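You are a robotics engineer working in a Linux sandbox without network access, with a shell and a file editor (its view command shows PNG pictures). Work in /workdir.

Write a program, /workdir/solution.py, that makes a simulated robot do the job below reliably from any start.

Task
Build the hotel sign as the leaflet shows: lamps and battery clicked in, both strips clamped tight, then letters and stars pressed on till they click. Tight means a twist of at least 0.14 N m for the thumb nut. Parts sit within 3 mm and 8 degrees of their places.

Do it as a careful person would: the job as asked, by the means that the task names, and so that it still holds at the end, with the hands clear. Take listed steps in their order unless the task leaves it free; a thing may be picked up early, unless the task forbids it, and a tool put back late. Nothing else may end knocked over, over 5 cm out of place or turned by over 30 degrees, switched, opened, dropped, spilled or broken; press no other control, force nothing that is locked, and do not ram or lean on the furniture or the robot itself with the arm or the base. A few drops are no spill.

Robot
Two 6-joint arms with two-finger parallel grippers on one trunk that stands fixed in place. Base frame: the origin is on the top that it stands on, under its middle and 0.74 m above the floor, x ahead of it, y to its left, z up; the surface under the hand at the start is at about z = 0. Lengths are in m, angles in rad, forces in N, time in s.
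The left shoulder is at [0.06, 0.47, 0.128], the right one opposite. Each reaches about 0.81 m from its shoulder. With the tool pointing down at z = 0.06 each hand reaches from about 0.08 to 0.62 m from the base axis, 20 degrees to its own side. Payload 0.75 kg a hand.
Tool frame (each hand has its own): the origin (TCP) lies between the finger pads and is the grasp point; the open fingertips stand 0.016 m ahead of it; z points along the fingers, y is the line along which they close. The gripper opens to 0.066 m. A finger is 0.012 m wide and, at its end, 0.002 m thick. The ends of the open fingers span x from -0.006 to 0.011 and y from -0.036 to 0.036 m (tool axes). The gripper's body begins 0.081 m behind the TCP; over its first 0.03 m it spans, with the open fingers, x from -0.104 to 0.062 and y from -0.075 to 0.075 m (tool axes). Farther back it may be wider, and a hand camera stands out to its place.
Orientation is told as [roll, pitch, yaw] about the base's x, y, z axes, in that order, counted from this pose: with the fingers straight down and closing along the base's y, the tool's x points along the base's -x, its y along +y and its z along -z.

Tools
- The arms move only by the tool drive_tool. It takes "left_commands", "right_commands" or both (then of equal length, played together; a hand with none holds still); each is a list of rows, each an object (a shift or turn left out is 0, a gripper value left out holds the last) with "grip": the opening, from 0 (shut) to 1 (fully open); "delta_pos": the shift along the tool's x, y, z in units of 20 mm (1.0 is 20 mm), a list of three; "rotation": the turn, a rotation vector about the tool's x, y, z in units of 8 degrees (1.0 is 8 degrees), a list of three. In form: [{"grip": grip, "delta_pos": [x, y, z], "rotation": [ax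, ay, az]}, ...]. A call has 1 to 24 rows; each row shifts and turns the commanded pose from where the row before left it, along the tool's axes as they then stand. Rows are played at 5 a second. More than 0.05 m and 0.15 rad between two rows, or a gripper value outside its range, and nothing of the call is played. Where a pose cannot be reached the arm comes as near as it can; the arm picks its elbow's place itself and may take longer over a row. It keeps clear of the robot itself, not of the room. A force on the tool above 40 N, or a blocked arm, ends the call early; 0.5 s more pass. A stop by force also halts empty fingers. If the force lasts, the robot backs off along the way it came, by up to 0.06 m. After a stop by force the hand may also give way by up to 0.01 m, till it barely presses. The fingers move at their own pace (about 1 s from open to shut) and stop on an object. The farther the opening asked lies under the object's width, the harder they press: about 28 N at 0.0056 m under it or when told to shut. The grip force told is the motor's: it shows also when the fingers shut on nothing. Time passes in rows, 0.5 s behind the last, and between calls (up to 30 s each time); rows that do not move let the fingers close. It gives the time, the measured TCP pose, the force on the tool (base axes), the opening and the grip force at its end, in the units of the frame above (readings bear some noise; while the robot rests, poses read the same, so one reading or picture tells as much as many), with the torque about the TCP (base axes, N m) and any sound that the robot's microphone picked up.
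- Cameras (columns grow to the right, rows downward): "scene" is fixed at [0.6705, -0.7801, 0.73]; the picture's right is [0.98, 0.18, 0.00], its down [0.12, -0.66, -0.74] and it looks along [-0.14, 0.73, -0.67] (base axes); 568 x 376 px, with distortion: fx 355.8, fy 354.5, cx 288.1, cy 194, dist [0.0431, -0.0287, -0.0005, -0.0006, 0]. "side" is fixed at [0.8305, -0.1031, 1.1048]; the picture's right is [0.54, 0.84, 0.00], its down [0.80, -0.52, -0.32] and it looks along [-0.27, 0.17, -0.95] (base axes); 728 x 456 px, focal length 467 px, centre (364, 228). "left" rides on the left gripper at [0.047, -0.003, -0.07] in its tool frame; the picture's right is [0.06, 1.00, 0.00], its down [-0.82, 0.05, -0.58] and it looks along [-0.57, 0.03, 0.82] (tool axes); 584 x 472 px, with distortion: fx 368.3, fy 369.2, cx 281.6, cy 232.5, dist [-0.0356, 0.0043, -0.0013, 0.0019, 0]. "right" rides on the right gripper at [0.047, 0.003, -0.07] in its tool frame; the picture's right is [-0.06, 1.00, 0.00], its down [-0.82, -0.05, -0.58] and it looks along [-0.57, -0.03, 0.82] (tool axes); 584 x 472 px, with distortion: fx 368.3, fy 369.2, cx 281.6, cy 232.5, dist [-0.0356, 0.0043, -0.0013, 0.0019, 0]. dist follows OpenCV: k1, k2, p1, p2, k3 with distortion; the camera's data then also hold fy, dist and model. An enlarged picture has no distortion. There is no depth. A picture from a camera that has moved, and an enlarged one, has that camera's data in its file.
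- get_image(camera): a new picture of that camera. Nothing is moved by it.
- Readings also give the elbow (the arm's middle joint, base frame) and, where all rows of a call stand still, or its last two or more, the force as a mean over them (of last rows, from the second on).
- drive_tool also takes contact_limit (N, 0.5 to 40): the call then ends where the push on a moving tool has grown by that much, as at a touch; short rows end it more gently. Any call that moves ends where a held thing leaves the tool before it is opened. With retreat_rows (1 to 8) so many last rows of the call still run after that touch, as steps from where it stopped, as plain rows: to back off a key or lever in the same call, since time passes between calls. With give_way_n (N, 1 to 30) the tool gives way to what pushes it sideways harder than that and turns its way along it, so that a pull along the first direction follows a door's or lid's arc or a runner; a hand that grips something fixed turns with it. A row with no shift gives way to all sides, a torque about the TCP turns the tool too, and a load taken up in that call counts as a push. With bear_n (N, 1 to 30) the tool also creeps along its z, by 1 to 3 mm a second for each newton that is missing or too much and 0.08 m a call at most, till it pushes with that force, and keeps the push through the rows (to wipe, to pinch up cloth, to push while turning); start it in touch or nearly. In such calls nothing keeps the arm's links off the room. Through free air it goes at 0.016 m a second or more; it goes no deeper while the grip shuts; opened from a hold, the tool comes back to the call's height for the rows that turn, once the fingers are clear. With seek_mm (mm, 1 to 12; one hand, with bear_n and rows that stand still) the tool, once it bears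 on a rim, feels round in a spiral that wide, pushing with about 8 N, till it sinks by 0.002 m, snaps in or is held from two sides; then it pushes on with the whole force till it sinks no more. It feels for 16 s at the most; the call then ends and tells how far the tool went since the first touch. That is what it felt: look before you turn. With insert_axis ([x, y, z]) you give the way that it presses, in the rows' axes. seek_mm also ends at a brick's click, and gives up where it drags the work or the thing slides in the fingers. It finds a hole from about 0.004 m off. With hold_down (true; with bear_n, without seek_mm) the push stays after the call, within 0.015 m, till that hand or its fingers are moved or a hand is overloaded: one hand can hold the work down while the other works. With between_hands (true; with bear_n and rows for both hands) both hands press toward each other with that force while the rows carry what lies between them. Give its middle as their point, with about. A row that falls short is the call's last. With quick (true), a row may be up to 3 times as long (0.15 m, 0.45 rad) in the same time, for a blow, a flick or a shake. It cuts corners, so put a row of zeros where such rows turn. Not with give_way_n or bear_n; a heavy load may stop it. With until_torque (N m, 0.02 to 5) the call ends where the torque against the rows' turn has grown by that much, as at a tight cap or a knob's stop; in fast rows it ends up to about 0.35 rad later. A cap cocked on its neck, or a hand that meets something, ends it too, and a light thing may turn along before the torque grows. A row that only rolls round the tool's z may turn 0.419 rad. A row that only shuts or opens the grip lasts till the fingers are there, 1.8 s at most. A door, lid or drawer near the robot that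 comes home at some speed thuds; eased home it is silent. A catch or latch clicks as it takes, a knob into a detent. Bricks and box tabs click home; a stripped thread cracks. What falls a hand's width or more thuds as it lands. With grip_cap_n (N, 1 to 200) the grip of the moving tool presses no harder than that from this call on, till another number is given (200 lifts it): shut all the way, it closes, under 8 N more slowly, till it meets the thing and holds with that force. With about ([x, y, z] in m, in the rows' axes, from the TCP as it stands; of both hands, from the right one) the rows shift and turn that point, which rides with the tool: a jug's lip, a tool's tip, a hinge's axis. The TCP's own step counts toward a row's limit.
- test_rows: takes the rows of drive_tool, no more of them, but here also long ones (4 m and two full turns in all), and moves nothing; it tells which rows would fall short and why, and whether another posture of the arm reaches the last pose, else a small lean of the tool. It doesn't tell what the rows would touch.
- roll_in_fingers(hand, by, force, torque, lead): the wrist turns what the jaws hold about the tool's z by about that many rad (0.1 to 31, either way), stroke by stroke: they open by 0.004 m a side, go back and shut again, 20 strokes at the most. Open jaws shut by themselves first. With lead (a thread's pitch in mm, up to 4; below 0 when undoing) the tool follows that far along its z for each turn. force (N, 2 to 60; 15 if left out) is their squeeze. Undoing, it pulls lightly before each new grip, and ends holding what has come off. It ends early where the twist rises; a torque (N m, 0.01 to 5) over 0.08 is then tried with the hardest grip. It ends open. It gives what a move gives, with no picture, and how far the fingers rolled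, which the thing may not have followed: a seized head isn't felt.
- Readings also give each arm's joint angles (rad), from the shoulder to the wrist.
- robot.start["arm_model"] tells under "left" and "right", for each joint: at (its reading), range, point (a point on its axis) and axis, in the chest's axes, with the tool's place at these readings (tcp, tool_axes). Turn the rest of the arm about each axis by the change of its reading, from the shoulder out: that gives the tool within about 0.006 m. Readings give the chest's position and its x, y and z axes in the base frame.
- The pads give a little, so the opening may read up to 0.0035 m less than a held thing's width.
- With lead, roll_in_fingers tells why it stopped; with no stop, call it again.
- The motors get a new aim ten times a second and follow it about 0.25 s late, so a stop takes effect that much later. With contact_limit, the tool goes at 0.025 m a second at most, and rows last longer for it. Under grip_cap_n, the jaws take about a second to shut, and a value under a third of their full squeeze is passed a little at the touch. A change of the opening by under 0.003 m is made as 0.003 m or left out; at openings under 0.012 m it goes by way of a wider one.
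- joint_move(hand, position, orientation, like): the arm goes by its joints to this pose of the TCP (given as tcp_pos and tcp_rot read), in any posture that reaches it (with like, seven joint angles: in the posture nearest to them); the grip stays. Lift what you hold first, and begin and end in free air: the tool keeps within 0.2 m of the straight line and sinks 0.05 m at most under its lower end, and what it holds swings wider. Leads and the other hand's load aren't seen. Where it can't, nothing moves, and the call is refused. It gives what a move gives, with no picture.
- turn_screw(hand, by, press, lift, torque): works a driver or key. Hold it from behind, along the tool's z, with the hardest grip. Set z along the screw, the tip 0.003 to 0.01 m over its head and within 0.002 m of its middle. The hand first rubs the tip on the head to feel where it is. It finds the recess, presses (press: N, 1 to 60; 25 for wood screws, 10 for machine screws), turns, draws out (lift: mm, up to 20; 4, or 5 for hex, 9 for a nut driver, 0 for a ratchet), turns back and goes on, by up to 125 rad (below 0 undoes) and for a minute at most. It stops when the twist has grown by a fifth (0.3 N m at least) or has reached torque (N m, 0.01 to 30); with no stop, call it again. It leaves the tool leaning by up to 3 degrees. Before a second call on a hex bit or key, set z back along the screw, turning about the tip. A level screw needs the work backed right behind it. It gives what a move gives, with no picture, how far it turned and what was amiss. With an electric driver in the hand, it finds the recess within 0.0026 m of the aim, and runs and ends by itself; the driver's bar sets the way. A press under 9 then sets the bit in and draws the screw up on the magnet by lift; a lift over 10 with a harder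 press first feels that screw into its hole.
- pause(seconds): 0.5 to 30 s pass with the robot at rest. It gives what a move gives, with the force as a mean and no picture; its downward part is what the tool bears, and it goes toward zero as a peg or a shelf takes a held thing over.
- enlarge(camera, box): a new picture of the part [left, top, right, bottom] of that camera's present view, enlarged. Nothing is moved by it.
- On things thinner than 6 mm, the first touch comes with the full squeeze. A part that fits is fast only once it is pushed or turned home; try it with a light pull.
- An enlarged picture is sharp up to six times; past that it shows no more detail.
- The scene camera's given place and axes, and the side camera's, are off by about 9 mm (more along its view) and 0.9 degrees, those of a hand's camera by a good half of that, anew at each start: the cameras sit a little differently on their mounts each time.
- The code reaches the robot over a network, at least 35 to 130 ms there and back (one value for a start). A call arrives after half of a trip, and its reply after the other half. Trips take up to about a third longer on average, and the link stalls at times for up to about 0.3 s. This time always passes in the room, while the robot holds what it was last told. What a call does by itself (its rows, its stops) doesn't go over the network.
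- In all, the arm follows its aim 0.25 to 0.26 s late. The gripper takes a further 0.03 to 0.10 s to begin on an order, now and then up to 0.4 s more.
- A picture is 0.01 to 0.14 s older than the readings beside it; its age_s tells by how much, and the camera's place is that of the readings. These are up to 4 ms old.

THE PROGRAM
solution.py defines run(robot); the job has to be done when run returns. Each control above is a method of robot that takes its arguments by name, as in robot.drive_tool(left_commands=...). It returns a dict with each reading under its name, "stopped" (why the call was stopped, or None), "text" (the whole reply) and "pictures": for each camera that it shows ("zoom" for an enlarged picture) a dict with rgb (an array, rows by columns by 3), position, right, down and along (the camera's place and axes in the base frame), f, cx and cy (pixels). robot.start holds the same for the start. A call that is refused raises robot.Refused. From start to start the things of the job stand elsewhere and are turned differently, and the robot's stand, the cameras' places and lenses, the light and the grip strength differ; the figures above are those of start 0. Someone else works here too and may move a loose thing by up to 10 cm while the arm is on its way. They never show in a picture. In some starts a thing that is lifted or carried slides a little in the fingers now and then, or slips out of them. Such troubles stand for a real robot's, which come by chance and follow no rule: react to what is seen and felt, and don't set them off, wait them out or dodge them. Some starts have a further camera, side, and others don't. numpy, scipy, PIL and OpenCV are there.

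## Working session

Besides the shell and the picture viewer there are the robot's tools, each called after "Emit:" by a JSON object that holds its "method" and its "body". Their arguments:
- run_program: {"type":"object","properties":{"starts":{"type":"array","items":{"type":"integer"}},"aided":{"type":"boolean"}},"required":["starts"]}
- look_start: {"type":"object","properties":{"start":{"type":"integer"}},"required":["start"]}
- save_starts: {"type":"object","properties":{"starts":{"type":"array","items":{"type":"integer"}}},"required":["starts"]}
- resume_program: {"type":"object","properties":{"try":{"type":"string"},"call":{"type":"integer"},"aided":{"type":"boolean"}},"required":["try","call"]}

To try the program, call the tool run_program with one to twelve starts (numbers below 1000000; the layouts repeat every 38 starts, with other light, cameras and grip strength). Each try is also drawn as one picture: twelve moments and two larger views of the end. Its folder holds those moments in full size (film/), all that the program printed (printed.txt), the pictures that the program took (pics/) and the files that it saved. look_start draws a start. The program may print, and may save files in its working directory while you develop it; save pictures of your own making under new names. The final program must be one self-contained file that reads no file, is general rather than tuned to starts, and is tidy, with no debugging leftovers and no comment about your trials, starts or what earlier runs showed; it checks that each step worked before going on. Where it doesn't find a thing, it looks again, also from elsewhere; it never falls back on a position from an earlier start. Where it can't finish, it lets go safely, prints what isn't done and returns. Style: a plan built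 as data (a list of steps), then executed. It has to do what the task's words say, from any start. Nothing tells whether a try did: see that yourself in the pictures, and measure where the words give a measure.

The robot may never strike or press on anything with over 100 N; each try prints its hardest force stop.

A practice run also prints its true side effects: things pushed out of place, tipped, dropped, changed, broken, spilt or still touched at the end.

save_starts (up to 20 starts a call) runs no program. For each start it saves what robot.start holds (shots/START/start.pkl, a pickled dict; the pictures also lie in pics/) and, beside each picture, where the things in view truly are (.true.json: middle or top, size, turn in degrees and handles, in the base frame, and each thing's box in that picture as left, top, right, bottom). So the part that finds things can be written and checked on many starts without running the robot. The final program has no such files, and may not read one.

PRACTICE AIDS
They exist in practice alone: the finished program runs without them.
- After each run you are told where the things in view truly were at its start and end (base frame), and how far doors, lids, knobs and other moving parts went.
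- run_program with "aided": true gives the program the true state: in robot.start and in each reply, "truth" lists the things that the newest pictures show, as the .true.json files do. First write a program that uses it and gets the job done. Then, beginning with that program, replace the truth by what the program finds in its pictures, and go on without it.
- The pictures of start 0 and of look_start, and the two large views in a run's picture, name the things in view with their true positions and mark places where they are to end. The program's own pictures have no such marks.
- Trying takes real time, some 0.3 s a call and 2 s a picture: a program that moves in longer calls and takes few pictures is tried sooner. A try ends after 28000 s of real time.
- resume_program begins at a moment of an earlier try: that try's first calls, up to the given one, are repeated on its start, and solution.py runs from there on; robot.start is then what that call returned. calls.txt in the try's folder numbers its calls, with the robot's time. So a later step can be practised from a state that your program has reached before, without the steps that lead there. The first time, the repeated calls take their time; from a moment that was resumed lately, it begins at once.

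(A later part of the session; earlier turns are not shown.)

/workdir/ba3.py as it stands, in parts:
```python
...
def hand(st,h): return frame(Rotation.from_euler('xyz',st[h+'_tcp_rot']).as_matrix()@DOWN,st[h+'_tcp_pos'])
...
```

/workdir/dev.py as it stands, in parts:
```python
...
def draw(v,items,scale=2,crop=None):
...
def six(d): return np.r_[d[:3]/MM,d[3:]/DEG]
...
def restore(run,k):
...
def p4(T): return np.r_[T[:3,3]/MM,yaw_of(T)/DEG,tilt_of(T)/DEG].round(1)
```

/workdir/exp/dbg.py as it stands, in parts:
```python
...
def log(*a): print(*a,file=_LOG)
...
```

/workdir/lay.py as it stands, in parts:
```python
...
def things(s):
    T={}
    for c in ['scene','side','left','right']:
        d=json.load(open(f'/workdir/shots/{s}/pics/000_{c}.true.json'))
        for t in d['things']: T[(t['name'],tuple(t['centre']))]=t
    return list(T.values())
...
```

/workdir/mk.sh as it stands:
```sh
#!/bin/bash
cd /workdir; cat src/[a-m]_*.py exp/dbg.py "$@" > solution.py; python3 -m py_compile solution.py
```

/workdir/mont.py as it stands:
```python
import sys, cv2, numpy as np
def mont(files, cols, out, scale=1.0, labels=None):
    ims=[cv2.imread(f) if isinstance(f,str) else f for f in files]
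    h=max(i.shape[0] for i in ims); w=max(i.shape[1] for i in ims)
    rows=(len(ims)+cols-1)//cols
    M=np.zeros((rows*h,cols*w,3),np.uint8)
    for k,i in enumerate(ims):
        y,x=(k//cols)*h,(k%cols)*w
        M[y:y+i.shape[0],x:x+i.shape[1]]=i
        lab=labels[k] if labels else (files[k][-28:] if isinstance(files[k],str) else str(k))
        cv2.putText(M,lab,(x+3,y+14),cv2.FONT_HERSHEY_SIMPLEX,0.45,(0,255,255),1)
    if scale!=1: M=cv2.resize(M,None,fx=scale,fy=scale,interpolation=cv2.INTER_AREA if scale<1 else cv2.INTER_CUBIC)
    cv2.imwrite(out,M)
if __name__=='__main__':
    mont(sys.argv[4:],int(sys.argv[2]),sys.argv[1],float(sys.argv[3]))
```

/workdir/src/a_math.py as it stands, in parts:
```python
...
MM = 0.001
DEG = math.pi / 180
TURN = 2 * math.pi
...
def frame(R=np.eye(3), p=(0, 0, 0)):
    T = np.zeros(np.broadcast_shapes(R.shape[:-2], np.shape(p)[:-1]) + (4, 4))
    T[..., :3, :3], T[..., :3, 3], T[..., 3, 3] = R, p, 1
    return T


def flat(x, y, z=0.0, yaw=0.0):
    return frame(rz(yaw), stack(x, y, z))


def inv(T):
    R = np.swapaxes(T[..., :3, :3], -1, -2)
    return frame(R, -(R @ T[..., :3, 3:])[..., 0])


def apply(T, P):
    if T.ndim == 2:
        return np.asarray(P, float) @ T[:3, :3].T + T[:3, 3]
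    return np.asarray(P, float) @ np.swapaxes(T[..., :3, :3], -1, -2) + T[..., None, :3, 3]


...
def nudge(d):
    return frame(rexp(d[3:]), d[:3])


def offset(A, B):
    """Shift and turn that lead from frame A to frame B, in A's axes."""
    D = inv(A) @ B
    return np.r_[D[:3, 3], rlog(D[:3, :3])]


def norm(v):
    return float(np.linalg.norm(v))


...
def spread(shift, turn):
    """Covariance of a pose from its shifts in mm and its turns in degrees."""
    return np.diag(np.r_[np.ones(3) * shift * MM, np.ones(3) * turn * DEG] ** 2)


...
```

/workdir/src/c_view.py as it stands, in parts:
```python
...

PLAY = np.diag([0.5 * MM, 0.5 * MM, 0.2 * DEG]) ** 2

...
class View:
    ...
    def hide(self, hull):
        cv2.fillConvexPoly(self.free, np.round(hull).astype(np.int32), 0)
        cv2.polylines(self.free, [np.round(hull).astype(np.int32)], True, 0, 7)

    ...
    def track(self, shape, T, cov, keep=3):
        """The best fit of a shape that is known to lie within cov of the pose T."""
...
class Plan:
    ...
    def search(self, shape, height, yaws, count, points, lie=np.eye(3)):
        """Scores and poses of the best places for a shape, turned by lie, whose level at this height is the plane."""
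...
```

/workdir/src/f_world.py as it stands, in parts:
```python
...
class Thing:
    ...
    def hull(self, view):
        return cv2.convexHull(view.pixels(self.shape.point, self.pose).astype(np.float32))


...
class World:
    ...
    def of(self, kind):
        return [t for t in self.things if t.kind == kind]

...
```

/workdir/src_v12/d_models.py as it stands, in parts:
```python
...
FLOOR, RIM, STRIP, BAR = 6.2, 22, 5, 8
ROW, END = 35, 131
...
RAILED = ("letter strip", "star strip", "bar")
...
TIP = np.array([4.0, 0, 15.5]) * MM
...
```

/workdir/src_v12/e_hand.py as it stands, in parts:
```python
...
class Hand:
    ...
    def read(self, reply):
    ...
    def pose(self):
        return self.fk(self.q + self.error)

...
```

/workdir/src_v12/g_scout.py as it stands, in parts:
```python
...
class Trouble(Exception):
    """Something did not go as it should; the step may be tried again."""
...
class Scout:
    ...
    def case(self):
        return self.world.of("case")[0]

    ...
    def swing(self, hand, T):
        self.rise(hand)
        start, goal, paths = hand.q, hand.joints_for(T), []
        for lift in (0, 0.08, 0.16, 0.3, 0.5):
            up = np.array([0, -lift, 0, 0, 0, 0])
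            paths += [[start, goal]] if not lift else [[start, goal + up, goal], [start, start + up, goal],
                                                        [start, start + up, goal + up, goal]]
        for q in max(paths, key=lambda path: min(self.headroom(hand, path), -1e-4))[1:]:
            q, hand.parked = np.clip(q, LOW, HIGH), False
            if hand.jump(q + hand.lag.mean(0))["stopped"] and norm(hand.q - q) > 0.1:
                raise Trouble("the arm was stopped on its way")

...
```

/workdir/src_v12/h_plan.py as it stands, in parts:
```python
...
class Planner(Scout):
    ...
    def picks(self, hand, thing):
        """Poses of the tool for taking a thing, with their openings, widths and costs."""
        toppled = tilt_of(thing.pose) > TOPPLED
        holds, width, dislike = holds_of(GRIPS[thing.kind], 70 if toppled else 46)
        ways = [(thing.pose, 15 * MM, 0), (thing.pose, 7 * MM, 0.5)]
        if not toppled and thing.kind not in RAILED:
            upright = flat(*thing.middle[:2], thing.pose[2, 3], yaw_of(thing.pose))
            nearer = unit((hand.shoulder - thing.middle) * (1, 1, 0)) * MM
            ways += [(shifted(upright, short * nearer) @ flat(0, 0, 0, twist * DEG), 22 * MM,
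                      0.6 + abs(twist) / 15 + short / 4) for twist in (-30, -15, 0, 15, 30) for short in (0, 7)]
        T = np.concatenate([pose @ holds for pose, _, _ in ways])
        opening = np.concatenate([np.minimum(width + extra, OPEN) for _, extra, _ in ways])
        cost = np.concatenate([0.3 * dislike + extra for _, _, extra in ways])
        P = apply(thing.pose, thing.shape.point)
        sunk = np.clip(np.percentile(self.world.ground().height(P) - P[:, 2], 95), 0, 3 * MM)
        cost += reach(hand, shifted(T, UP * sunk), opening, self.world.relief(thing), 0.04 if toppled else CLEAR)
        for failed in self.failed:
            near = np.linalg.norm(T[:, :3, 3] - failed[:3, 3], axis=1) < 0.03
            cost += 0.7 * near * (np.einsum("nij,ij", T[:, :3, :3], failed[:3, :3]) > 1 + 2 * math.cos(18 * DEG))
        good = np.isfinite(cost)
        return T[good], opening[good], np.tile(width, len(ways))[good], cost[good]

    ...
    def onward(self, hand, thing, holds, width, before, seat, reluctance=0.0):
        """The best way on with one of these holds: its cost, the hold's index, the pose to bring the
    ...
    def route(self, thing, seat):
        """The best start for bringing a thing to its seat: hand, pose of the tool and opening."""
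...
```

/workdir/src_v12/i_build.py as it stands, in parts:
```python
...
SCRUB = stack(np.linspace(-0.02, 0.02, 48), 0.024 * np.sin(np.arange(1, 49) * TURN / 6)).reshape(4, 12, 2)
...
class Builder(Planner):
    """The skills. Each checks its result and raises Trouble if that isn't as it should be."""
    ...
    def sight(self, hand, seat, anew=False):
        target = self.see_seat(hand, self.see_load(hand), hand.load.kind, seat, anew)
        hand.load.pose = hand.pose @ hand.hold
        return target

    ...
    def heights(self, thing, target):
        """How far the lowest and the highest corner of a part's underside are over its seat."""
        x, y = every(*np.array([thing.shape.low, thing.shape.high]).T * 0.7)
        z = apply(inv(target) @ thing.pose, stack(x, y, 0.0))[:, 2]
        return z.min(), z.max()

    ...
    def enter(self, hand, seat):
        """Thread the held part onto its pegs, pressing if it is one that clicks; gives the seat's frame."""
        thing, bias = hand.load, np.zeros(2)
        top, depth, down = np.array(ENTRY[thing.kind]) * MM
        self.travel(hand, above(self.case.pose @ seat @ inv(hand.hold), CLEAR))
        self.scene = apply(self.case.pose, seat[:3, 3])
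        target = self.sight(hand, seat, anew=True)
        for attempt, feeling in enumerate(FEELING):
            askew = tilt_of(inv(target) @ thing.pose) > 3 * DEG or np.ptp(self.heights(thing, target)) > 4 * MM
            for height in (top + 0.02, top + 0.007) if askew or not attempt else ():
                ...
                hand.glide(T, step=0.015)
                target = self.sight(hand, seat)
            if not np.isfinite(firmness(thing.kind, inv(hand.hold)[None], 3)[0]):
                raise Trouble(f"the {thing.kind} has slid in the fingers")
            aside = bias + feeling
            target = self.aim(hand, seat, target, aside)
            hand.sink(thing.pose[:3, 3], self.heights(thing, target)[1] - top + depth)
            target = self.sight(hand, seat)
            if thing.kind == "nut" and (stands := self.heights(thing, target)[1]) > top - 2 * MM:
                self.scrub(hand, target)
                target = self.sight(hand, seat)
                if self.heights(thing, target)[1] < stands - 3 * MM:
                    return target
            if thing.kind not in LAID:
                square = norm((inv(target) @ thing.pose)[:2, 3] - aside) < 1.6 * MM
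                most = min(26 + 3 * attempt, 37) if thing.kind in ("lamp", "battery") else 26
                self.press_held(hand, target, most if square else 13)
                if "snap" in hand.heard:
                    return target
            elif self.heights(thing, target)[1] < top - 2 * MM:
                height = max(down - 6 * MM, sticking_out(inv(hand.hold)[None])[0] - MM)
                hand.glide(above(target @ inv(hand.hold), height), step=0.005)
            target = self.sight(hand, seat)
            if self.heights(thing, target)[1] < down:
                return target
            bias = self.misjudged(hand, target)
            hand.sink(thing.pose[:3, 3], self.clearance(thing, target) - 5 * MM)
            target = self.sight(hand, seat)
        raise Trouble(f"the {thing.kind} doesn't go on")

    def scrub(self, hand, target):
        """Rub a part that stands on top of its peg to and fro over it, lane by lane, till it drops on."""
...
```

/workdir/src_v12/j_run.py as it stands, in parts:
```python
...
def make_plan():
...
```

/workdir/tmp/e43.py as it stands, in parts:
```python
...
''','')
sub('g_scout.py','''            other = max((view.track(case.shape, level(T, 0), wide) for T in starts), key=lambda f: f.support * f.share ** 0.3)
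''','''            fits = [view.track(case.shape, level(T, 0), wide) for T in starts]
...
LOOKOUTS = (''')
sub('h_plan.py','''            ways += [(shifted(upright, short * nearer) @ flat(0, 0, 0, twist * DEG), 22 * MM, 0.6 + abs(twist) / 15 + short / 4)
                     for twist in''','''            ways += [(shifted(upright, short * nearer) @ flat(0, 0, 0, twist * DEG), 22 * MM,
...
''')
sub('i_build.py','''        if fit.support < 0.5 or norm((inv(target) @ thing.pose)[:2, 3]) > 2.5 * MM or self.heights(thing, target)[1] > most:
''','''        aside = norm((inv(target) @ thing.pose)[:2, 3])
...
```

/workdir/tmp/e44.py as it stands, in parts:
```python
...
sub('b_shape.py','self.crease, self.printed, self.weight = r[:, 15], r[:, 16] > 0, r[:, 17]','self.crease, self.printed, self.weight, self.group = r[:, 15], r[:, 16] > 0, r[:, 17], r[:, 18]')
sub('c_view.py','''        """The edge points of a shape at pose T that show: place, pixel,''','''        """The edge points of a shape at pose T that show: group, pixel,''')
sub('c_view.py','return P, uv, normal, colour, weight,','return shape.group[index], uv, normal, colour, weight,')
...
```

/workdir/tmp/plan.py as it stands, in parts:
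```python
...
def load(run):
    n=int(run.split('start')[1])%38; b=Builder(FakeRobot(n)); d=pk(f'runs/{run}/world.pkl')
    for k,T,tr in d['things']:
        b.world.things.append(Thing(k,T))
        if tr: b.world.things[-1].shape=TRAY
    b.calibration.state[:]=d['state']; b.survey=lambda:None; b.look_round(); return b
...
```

```bash
cd /workdir && export PYTHONPATH=$PYTHONPATH:. && cat > tmp/t41.py <<'EOF'
from dev import *
from tmp.t40 import get
NEAR_=spread((1.5,1.5,1.5),(0.5,0.5,0.6))
seat=flat(END*MM,0,(RIM+STRIP)*MM,math.pi)
ims=[]
for n in (156,159,165,188,230,232):
    v,P,w=get('031_start70',n)
    v.hide(Thing('bar',P[0]).hull(v))
    sh=w.things[0].shape
    out=[]
    for k in range(1):
        T=P[1]
        for it in range(3):
            f=v.track(sh,T,NEAR_*2); T=f.pose
        print(n,'old rel',six(offset(P[1]@seat,P[0])),'new rel',six(offset(T@seat,P[0])),'sup %.2f'%f.support)
    if n in(159,230): ims.append(draw(v,[(sh,T)],2))
cv2.imwrite('tmp/o.png',np.hstack(ims))
EOF
python3 tmp/t41.py
```

```text
156 old rel [-1.7   0.07 34.83  0.1  -0.07  0.03] new rel [-0.76 -2.15 32.2   0.7  -0.61  0.63] sup 0.96
159 old rel [ 1.01  0.02 24.25 -0.03 -0.19 -0.03] new rel [ 2.53 -2.16 21.82  0.26 -0.17  0.87] sup 0.95
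165 old rel [-1.08  1.31 24.91  0.6   0.51  0.  ] new rel [ 1.03 -0.83 21.6   0.67  0.45  0.9 ] sup 0.94
188 old rel [ 0.8   3.01 25.79  0.5   0.87  0.33] new rel [ 2.62  0.7  21.75  1.06  0.81  0.94] sup 0.95
230 old rel [ 0.11  0.57 24.49  0.22 -0.36 -0.09] new rel [ 1.74 -2.3  19.69  1.09 -1.85  0.88] sup 0.94
232 old rel [ 0.11  0.73 24.53  0.13 -0.47  0.15] new rel [ 1.8  -2.29 19.59  1.   -2.02  1.2 ] sup 0.95
```

View /workdir/tmp/o.png

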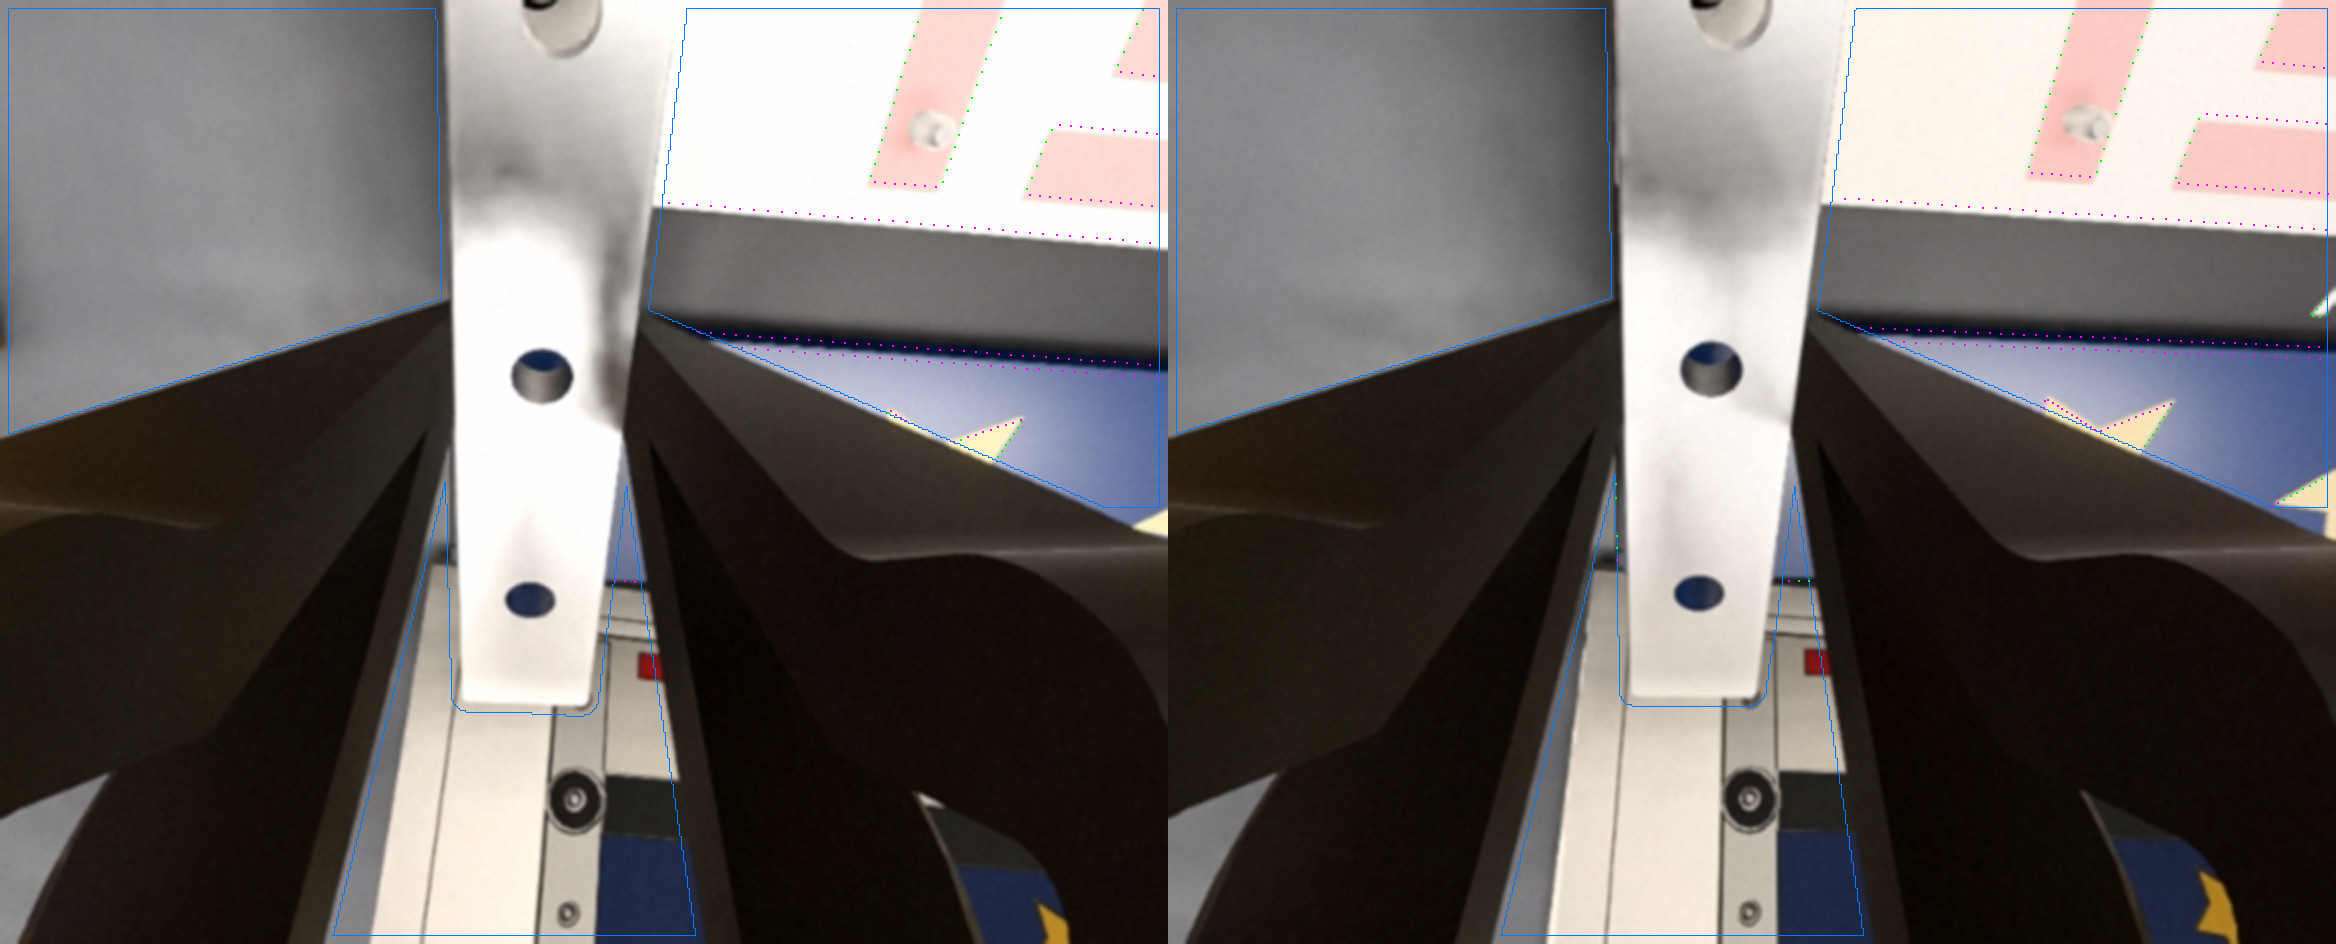

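```bash
cd /workdir && export PYTHONPATH=$PYTHONPATH:. && cat > tmp/t42.py <<'EOF'
import dev
from dev import *
from tmp.t40 import get
import re
NEAR_=spread((1.5,1.5,1.5),(0.5,0.5,0.6))
def vec(s): return np.array([float(x) for x in s.split()])
items=[]
for run in sorted(glob.glob('runs/02[7-9]_start*')+glob.glob('runs/03[01]_start*')):
    L=[l for l in open(run+'/log.txt').read().split('\n') if not l.startswith('     ')]; kind=None
    for i,l in enumerate(L):
        if l.startswith('  route'): kind=l.split('route ')[1].split(' [')[0]
        if l.startswith('  laid rel') and L[i-1].startswith('  sight') and L[i+1].startswith('  KEPT') and kind in('bar','nut','star strip'):
            items.append((run[5:],int(L[i-1].split()[-1][1:]),kind,vec(re.search(r'rel \[(.*?)\]',L[i-1])[1])))
print(len(items))
res={}
for run,n,kind,rel in items:
    v,P,w=get(run,n); v.hide(Thing(kind,P[0]).hull(v)); sh=w.things[0].shape
    tgt=P[0]@inv(nudge(np.r_[rel[:3]*MM,rel[3:]*DEG])); seat=inv(P[1])@tgt
    row=[]
    for s in (0.001,0.3,0.5,0.8):
        dev.PLAY=np.diag([s*MM,s*MM,0.4*s*DEG])**2
        f=v.track(sh,P[1],NEAR_*1.5); row.append(np.r_[six(offset(f.pose@seat,P[0]))[:3],f.support])
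    res.setdefault(kind,[]).append(row)
    if np.abs(row[0][:3]-row[2][:3]).max()>1: print(run,n,kind,row[0],row[2])
for k,r in res.items():
    r=np.array(r); print(k,len(r))
    for j in range(4): print('   rms xy %.2f p90 %.2f max %.2f  z mean %.2f sd %.2f sup %.2f min %.2f'%(np.sqrt((r[:,j,:2]**2).sum(1).mean()),np.percentile(np.hypot(r[:,j,0],r[:,j,1]),90),np.hypot(r[:,j,0],r[:,j,1]).max(),r[:,j,2].mean(),r[:,j,2].std(),r[:,j,3].mean(),r[:,j,3].min()))
EOF
time python3 tmp/t42.py
```

```text
152
027_start0 177 bar [-0.27 -2.37 -0.13  0.73] [ 0.98 -1.4   1.42  0.92]
027_start0 194 nut [ 0.91 -0.1   5.99  0.7 ] [-0.4   0.11  7.18  0.82]
027_start0 223 nut [-0.61 -0.49  7.13  0.6 ] [-0.54  1.64  9.82  0.79]
027_start7 130 bar [ 0.35 -0.74  1.34  0.9 ] [-0.05 -0.1   0.15  0.97]
027_start7 173 nut [-0.03 -0.59  5.08  0.73] [-0.68 -1.08  3.91  0.82]
028_start16 182 bar [2.74 2.96 4.85 0.73] [1.02 1.02 2.42 0.89]
028_start4 171 bar [-0.36 -0.68  2.23  0.89] [-1.08  0.08  3.6   0.94]
028_start4 198 nut [-0.57  0.32  4.54  0.74] [-0.57 -1.22  3.79  0.79]
028_start8 185 bar [ 0.36 -2.   -2.28  0.68] [-1.06 -0.91  0.36  0.86]
028_start8 212 bar [-0.49 -0.53  2.15  0.85] [0.15 0.15 3.3  0.89]
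028_start9 137 bar [-1.25 -1.66 -0.07  0.82] [-0.29 -0.85  1.31  0.89]
029_start10 123 bar [-0.1   0.92 -0.06  0.82] [0.82 0.3  1.01 0.94]
029_start10 199 nut [-0.24 -1.42  5.53  0.75] [-0.18 -2.46  4.91  0.82]
029_start12 133 bar [-0.14 -0.71  2.65  0.92] [-0.58 -0.13  3.75  0.93]
029_start12 148 bar [ 0.22 -0.77  1.93  0.73] [-0.15  0.24  1.58  0.95]
029_start12 168 nut [-0.37  0.55  3.66  0.55] [ 0.14 -0.16  4.74  0.8 ]
029_start12 214 nut [-0.34 -1.1   7.19  0.66] [ 0.19 -1.71  5.26  0.75]
029_start17 234 bar [ 1.09 -0.19  0.2   0.6 ] [1.2  1.01 0.31 0.85]
029_start18 173 nut [-0.46  1.26  5.57  0.62] [-0.5   0.05  4.9   0.82]
029_start18 213 nut [0.53 0.04 4.58 0.63] [-0.08 -0.03  6.55  0.83]
030_start20 166 bar [ 1.14 -0.72  1.73  0.91] [ 0.52 -0.01  0.32  0.95]
030_start23 206 nut [ 0.81 -0.04  3.71  0.73] [0.71 0.22 4.97 0.79]
030_start24 142 bar [ 2.74 -0.61  3.27  0.85] [1.57 0.25 0.76 0.95]
030_start24 177 nut [ 0.67 -1.58  5.77  0.73] [ 1.   -1.    4.36  0.83]
030_start26 149 bar [0.76 0.88 3.97 0.77] [-0.38 -0.15  2.04  0.85]
030_start31 120 bar [0.01 1.68 1.05 0.67] [1.1  0.09 3.23 0.9 ]
031_start51 164 bar [-1.53 -0.17  2.31  0.88] [-0.7   0.45  0.97  0.92]
031_start63 129 bar [ 0.36 -0.41  3.7   0.87] [-0.3   0.46  4.74  0.95]
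star strip 32
   rms xy 0.76 p90 1.10 max 1.23  z mean 3.60 sd 1.94 sup 0.77 min 0.66
   rms xy 0.74 p90 1.06 max 1.17  z mean 3.58 sd 1.88 sup 0.78 min 0.72
   rms xy 0.74 p90 1.07 max 1.17  z mean 3.55 sd 1.87 sup 0.79 min 0.72
   rms xy 0.75 p90 1.08 max 1.22  z mean 3.54 sd 1.86 sup 0.79 min 0.72
bar 61
   rms xy 1.27 p90 2.03 max 4.03  z mean 1.79 sd 1.69 sup 0.85 min 0.60
   rms xy 1.05 p90 1.69 max 2.53  z mean 1.92 sd 1.56 sup 0.90 min 0.68
   rms xy 1.00 p90 1.57 max 2.48  z mean 1.95 sd 1.56 sup 0.90 min 0.69
   rms xy 0.98 p90 1.52 max 2.47  z mean 1.96 sd 1.58 sup 0.91 min 0.70
nut 59
   rms xy 1.06 p90 1.48 max 2.48  z mean 4.66 sd 0.95 sup 0.72 min 0.53
   rms xy 1.09 p90 1.70 max 2.49  z mean 4.68 sd 1.06 sup 0.78 min 0.59
   rms xy 1.16 p90 1.96 max 2.48  z mean 4.71 sd 1.04 sup 0.79 min 0.59
   rms xy 1.18 p90 1.98 max 2.57  z mean 4.76 sd 1.05 sup 0.80 min 0.59
real	4m5.418s
user	4m32.233s
sys	0m1.103s
```

```bash
cd /workdir && export PYTHONPATH=$PYTHONPATH:. && ls -t exp | head -8; cat $(ls -t exp/*.py | grep -i tease | head -1); cat > tmp/e45.py <<'EOF'
from tmp.ed import *
sub('c_view.py','PLAY = np.diag([0.5 * MM, 0.5 * MM, 0.2 * DEG]) ** 2','PLAY = np.diag([0.4 * MM, 0.4 * MM, 0.16 * DEG]) ** 2')
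sub('h_plan.py','''        if not toppled and thing.kind not in RAILED:
            upright''','''        if thing.kind in RAILED:
            along = np.eye(2)[thing.shape.high.argmax()] * MM
            ways += [(thing.pose @ flat(*k * along), 12 * MM, 3 + abs(k) / 30) for k in (-40, -24, -12, 12, 24, 40)]
        elif not toppled:
            upright''')
sub('g_scout.py','raise Trouble("the arm was stopped on its way")','''raise Trouble(f"the arm was stopped on its way: {hand.reply['stopped']}")''')
sub('i_build.py','''            if thing.kind == "nut" and (stands := self.heights(thing, target)[1]) > top - 2 * MM:
                self.scrub(hand, target)
                target = self.sight(hand, seat)
                if self.heights(thing, target)[1] < stands - 3 * MM:
                    return target
''','''            stands = self.heights(thing, target)[1]
            if stands > top - 2 * MM and (thing.kind == "nut" or thing.kind == "bar" and attempt):
                self.scrub(hand, target)
                target = self.sight(hand, seat)
                if thing.kind == "nut" and self.heights(thing, target)[1] < stands - 3 * MM:
                    return
''')
sub('i_build.py','''pressing if it is one that clicks; gives the seat's frame."""''','''pressing if it is one that clicks."""''')
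sub('i_build.py','''                if "snap" in hand.heard:
                    return target
''','''                if "snap" in hand.heard:
                    return
''')
sub('i_build.py','''            if self.heights(thing, target)[1] < down:
                return target
''','''            if self.heights(thing, target)[1] < down:
                return
''')
EOF
python3 tmp/e45.py; awk '/STEP 10/,0' runs/031_start67/log.txt | grep -v "^     " | cut -c1-200 | head -40
```

```text
dbg.py
scrub.py
th.py
r.py
lift.py
none.py
e11.py
e10.py
STEP 10 lay on a clamp bar call 329 t 356.2 cpu 64 MB 238
  route bar [ 461 -278   16   90    1] ('right', 'lean', -8, 'open', 35, 'tip', [0, 0, -2], 'elbow 1.55')
  thing 0.98 [ 462.5 -275.4   15.    90.     0.2] change [ 3.  -1.9 -0.6 -0.2  0.5  0.2] v122
  thing 0.97 [ 462.3 -275.5   15.4   90.     0.1] change [-0.   0.2  0.4  0.1  0.  -0.1] v123
  load 0.87 K [ 3.2 -0.2 15.3] v124
  onward 4.6 ([380, -17, 28, 78, 0], 'REST', 'lean', -8, 'elbow 0.83') tip [ 0.2  0.7 -0.3] firm [0.]
  route bar [382 -13  27  78   0] ('left', 'lean', -15, 'open', 35, 'tip', [0, -1, 3], 'elbow 0.82')
  thing 0.97 [379.8 -17.9  26.6  78.5   0.1] change [-5.7  1.5 -0.4 -0.1 -0.   0.5] v125
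  thing 0.94 [380.8 -18.2  24.8  78.4   0.7] change [-0.1 -1.  -1.8 -0.6 -0.  -0.1] v126
  load 0.73 K [ 8.2 -0.4 38.9] v127
  onward 2.7 ([300, 243, 0, 0, 0], 'REST', 'lean', -13, 'elbow 2.02') tip [ 0.9  1.2 23.7] firm [inf]
!!! TROUBLE in put the arm was stopped on its way v128
   case 0.77 [ 419.    -6.6   -0.  -102.     0.2] err [ 0.7  0.4 -0.7 -0.6 -0.3 -4.4] v129
  find {'bar': 1} bar [376 -11  27  82   2]
  shots v130
  confirm bar True 0.72 [374.1 -12.3  27.2  82.4   0.8] v131
  route bar [374 -12  27  82   1] None
  confirm bar True 0.72 [375.3 -12.5  27.5  82.4   0.7] v132
  onward 6.5 ([432, 55, 27, 138, 0], 'REST', 'lean', -28, 'elbow 0.81') tip [ 0.  -1.6  3.4] firm [0.4]
  onward 4.7 ([446, 122, 27, 78, 0], 'SEAT', 'lean', -28, 'elbow 1.47') tip [ 0.  -1.6  3.4] firm [0.4]
  route bar [375 -13  28  82   1] ('left', 'lean', -28, 'open', 35, 'tip', [0, -2, 3], 'elbow 1.01')
  thing 0.96 [374.9 -12.3  26.   82.5   0.1] change [ 0.2  0.5 -1.6 -0.1  0.8  0.1] v133
  thing 0.89 [375.  -12.9  25.6  82.5   0.6] change [-0.6 -0.3 -0.3 -0.6 -0.2  0.1] v134
!!! TROUBLE in pick the fingers met something on their way down v135
   case 0.79 [ 420.1   -7.    -0.2 -102.1    0.3] err [ 0.7  0.4 -0.7 -0.7 -0.5 -4.4] v136
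  shots v137
  route bar [375 -13  26  83   1] None
  confirm bar True 0.69 [375.5 -11.4  27.6  82.3   0.9] v138
  route bar [376 -11  28  82   1] None
!!! TROUBLE in pick no way is seen to bring the bar to its place v139
   case 0.81 [ 420.1   -5.7    0.2 -102.     0.3] err [ 0.8  0.6 -0.8 -0.8 -0.6 -4.3] v140
  shots v141
  DRAG [ 420   -6    0 -102    0] None
  route bar [376 -11  28  82   1] None
  confirm bar True 0.69 [376.   -9.9  27.3  82.3   0.9] v142
  route bar [376 -10  27  82   1] None
!!! TROUBLE in pick no way is seen to bring the bar to its place v143
   case 0.81 [ 420.5   -5.4    0.1 -102.1    0.2] err [ 0.8  0.6 -0.8 -0.8 -0.7 -4.3] v144
  shots v145
  DRAG [ 420   -5    0 -102    0] None
```

```bash
cd /workdir && export PYTHONPATH=$PYTHONPATH:. && cat exp/scrub.py; cat > tmp/t43.py <<'EOF'
from dev import *
b=restore('031_start67',10)
b.case.pose=flat(0.4201,-0.006,0,-102*DEG)
bar=min(b.world.of('bar'),key=lambda t:norm(t.pose[:2,3]-(0.461,-0.278)))
def lean(T): return round(math.acos(np.clip(-T[2,2],-1,1))/DEG*(1 if T[2,0]>=0 else -1))
for p in ((376,-11,82),(374,-12,82),(376,-10,82.3)):
    bar.pose=flat(p[0]*MM,p[1]*MM,27*MM,p[2]*DEG)
    seat=b.case.pose@make_plan()[10].arguments[1]
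    t=time.time(); hand,T,op=b.route(bar,seat)
    print(p,hand and (hand.name,lean(T),op,apply(inv(bar.pose)@T,TIP)*1000),time.time()-t)
    if hand:
        r=b.onward(hand,bar,(inv(bar.pose)@T)[None],np.array([0.02]),np.zeros(1),seat,1.0); print('  ',r[0],r[2] is not None and p4(r[2]),r[3] is not None)
EOF
python3 tmp/t43.py
```

```text
_RNG=np.random.default_rng(int(abs(time.process_time())*1e6)%100000)
def _dir(): a=_RNG.uniform(0,TURN); return np.array([math.cos(a),math.sin(a)])
_aim0=Builder.aim; _scrub0=Builder.scrub
def _aim(s,hand,seat,target,aside):
    if hand.load.kind=='nut' and not getattr(hand.load,'teased',0):
        hand.load.teased=1; aside=aside+1.8*MM*_dir(); log('  TEASE',aside*1000)
    return _aim0(s,hand,seat,target,aside)
def _scrub(s,hand,target):
    d=0.7*MM*_dir(); log('  SCRUB',d*1000)
    return _scrub0(s,hand,target@flat(d[0],d[1],0))
Builder.aim=_aim; Builder.scrub=_scrub
(376, -11, 82) ('left', -8, np.float64(0.032), array([ -0.  , -12.49,   2.06])) 0.2744913101196289
   0.09955555555555508 [447.3 122.1  27.   78.    0. ] True
(374, -12, 82) ('left', -8, np.float64(0.032), array([ -0.  , -12.49,   2.06])) 0.1729421615600586
   0.09955555555555508 [447.3 122.1  27.   78.    0. ] True
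(376, -10, 82.3) ('left', -15, np.float64(0.032), array([  0.  , -12.91,   2.54])) 0.17630267143249512
   0.3499999999999998 [447.3 122.1  27.   78.    0. ] True
```

```bash
cd /workdir && cat > exp/bartease.py <<'EOF'

_RNG=np.random.default_rng(int(abs(time.process_time())*1e6)%100000)
def _dir(): a=_RNG.uniform(0,TURN); return np.array([math.cos(a),math.sin(a)])
_aim0=Builder.aim; _scrub0=Builder.scrub
def _aim(s,hand,seat,target,aside):
    if hand.load.kind=='bar' and seat[0,3]<0 and getattr(hand.load,'teased',0)<2:
        hand.load.teased=getattr(hand.load,'teased',0)+1; aside=aside+2.2*MM*_dir(); log('  TEASE',aside*1000)
    return _aim0(s,hand,seat,target,aside)
def _scrub(s,hand,target):
    log('  SCRUB',hand.load.kind)
    return _scrub0(s,hand,target)
Builder.aim=_aim; Builder.scrub=_scrub
EOF
./mk.sh exp/bartease.py && cp -r src src_v13
```

```text
(no output)
```

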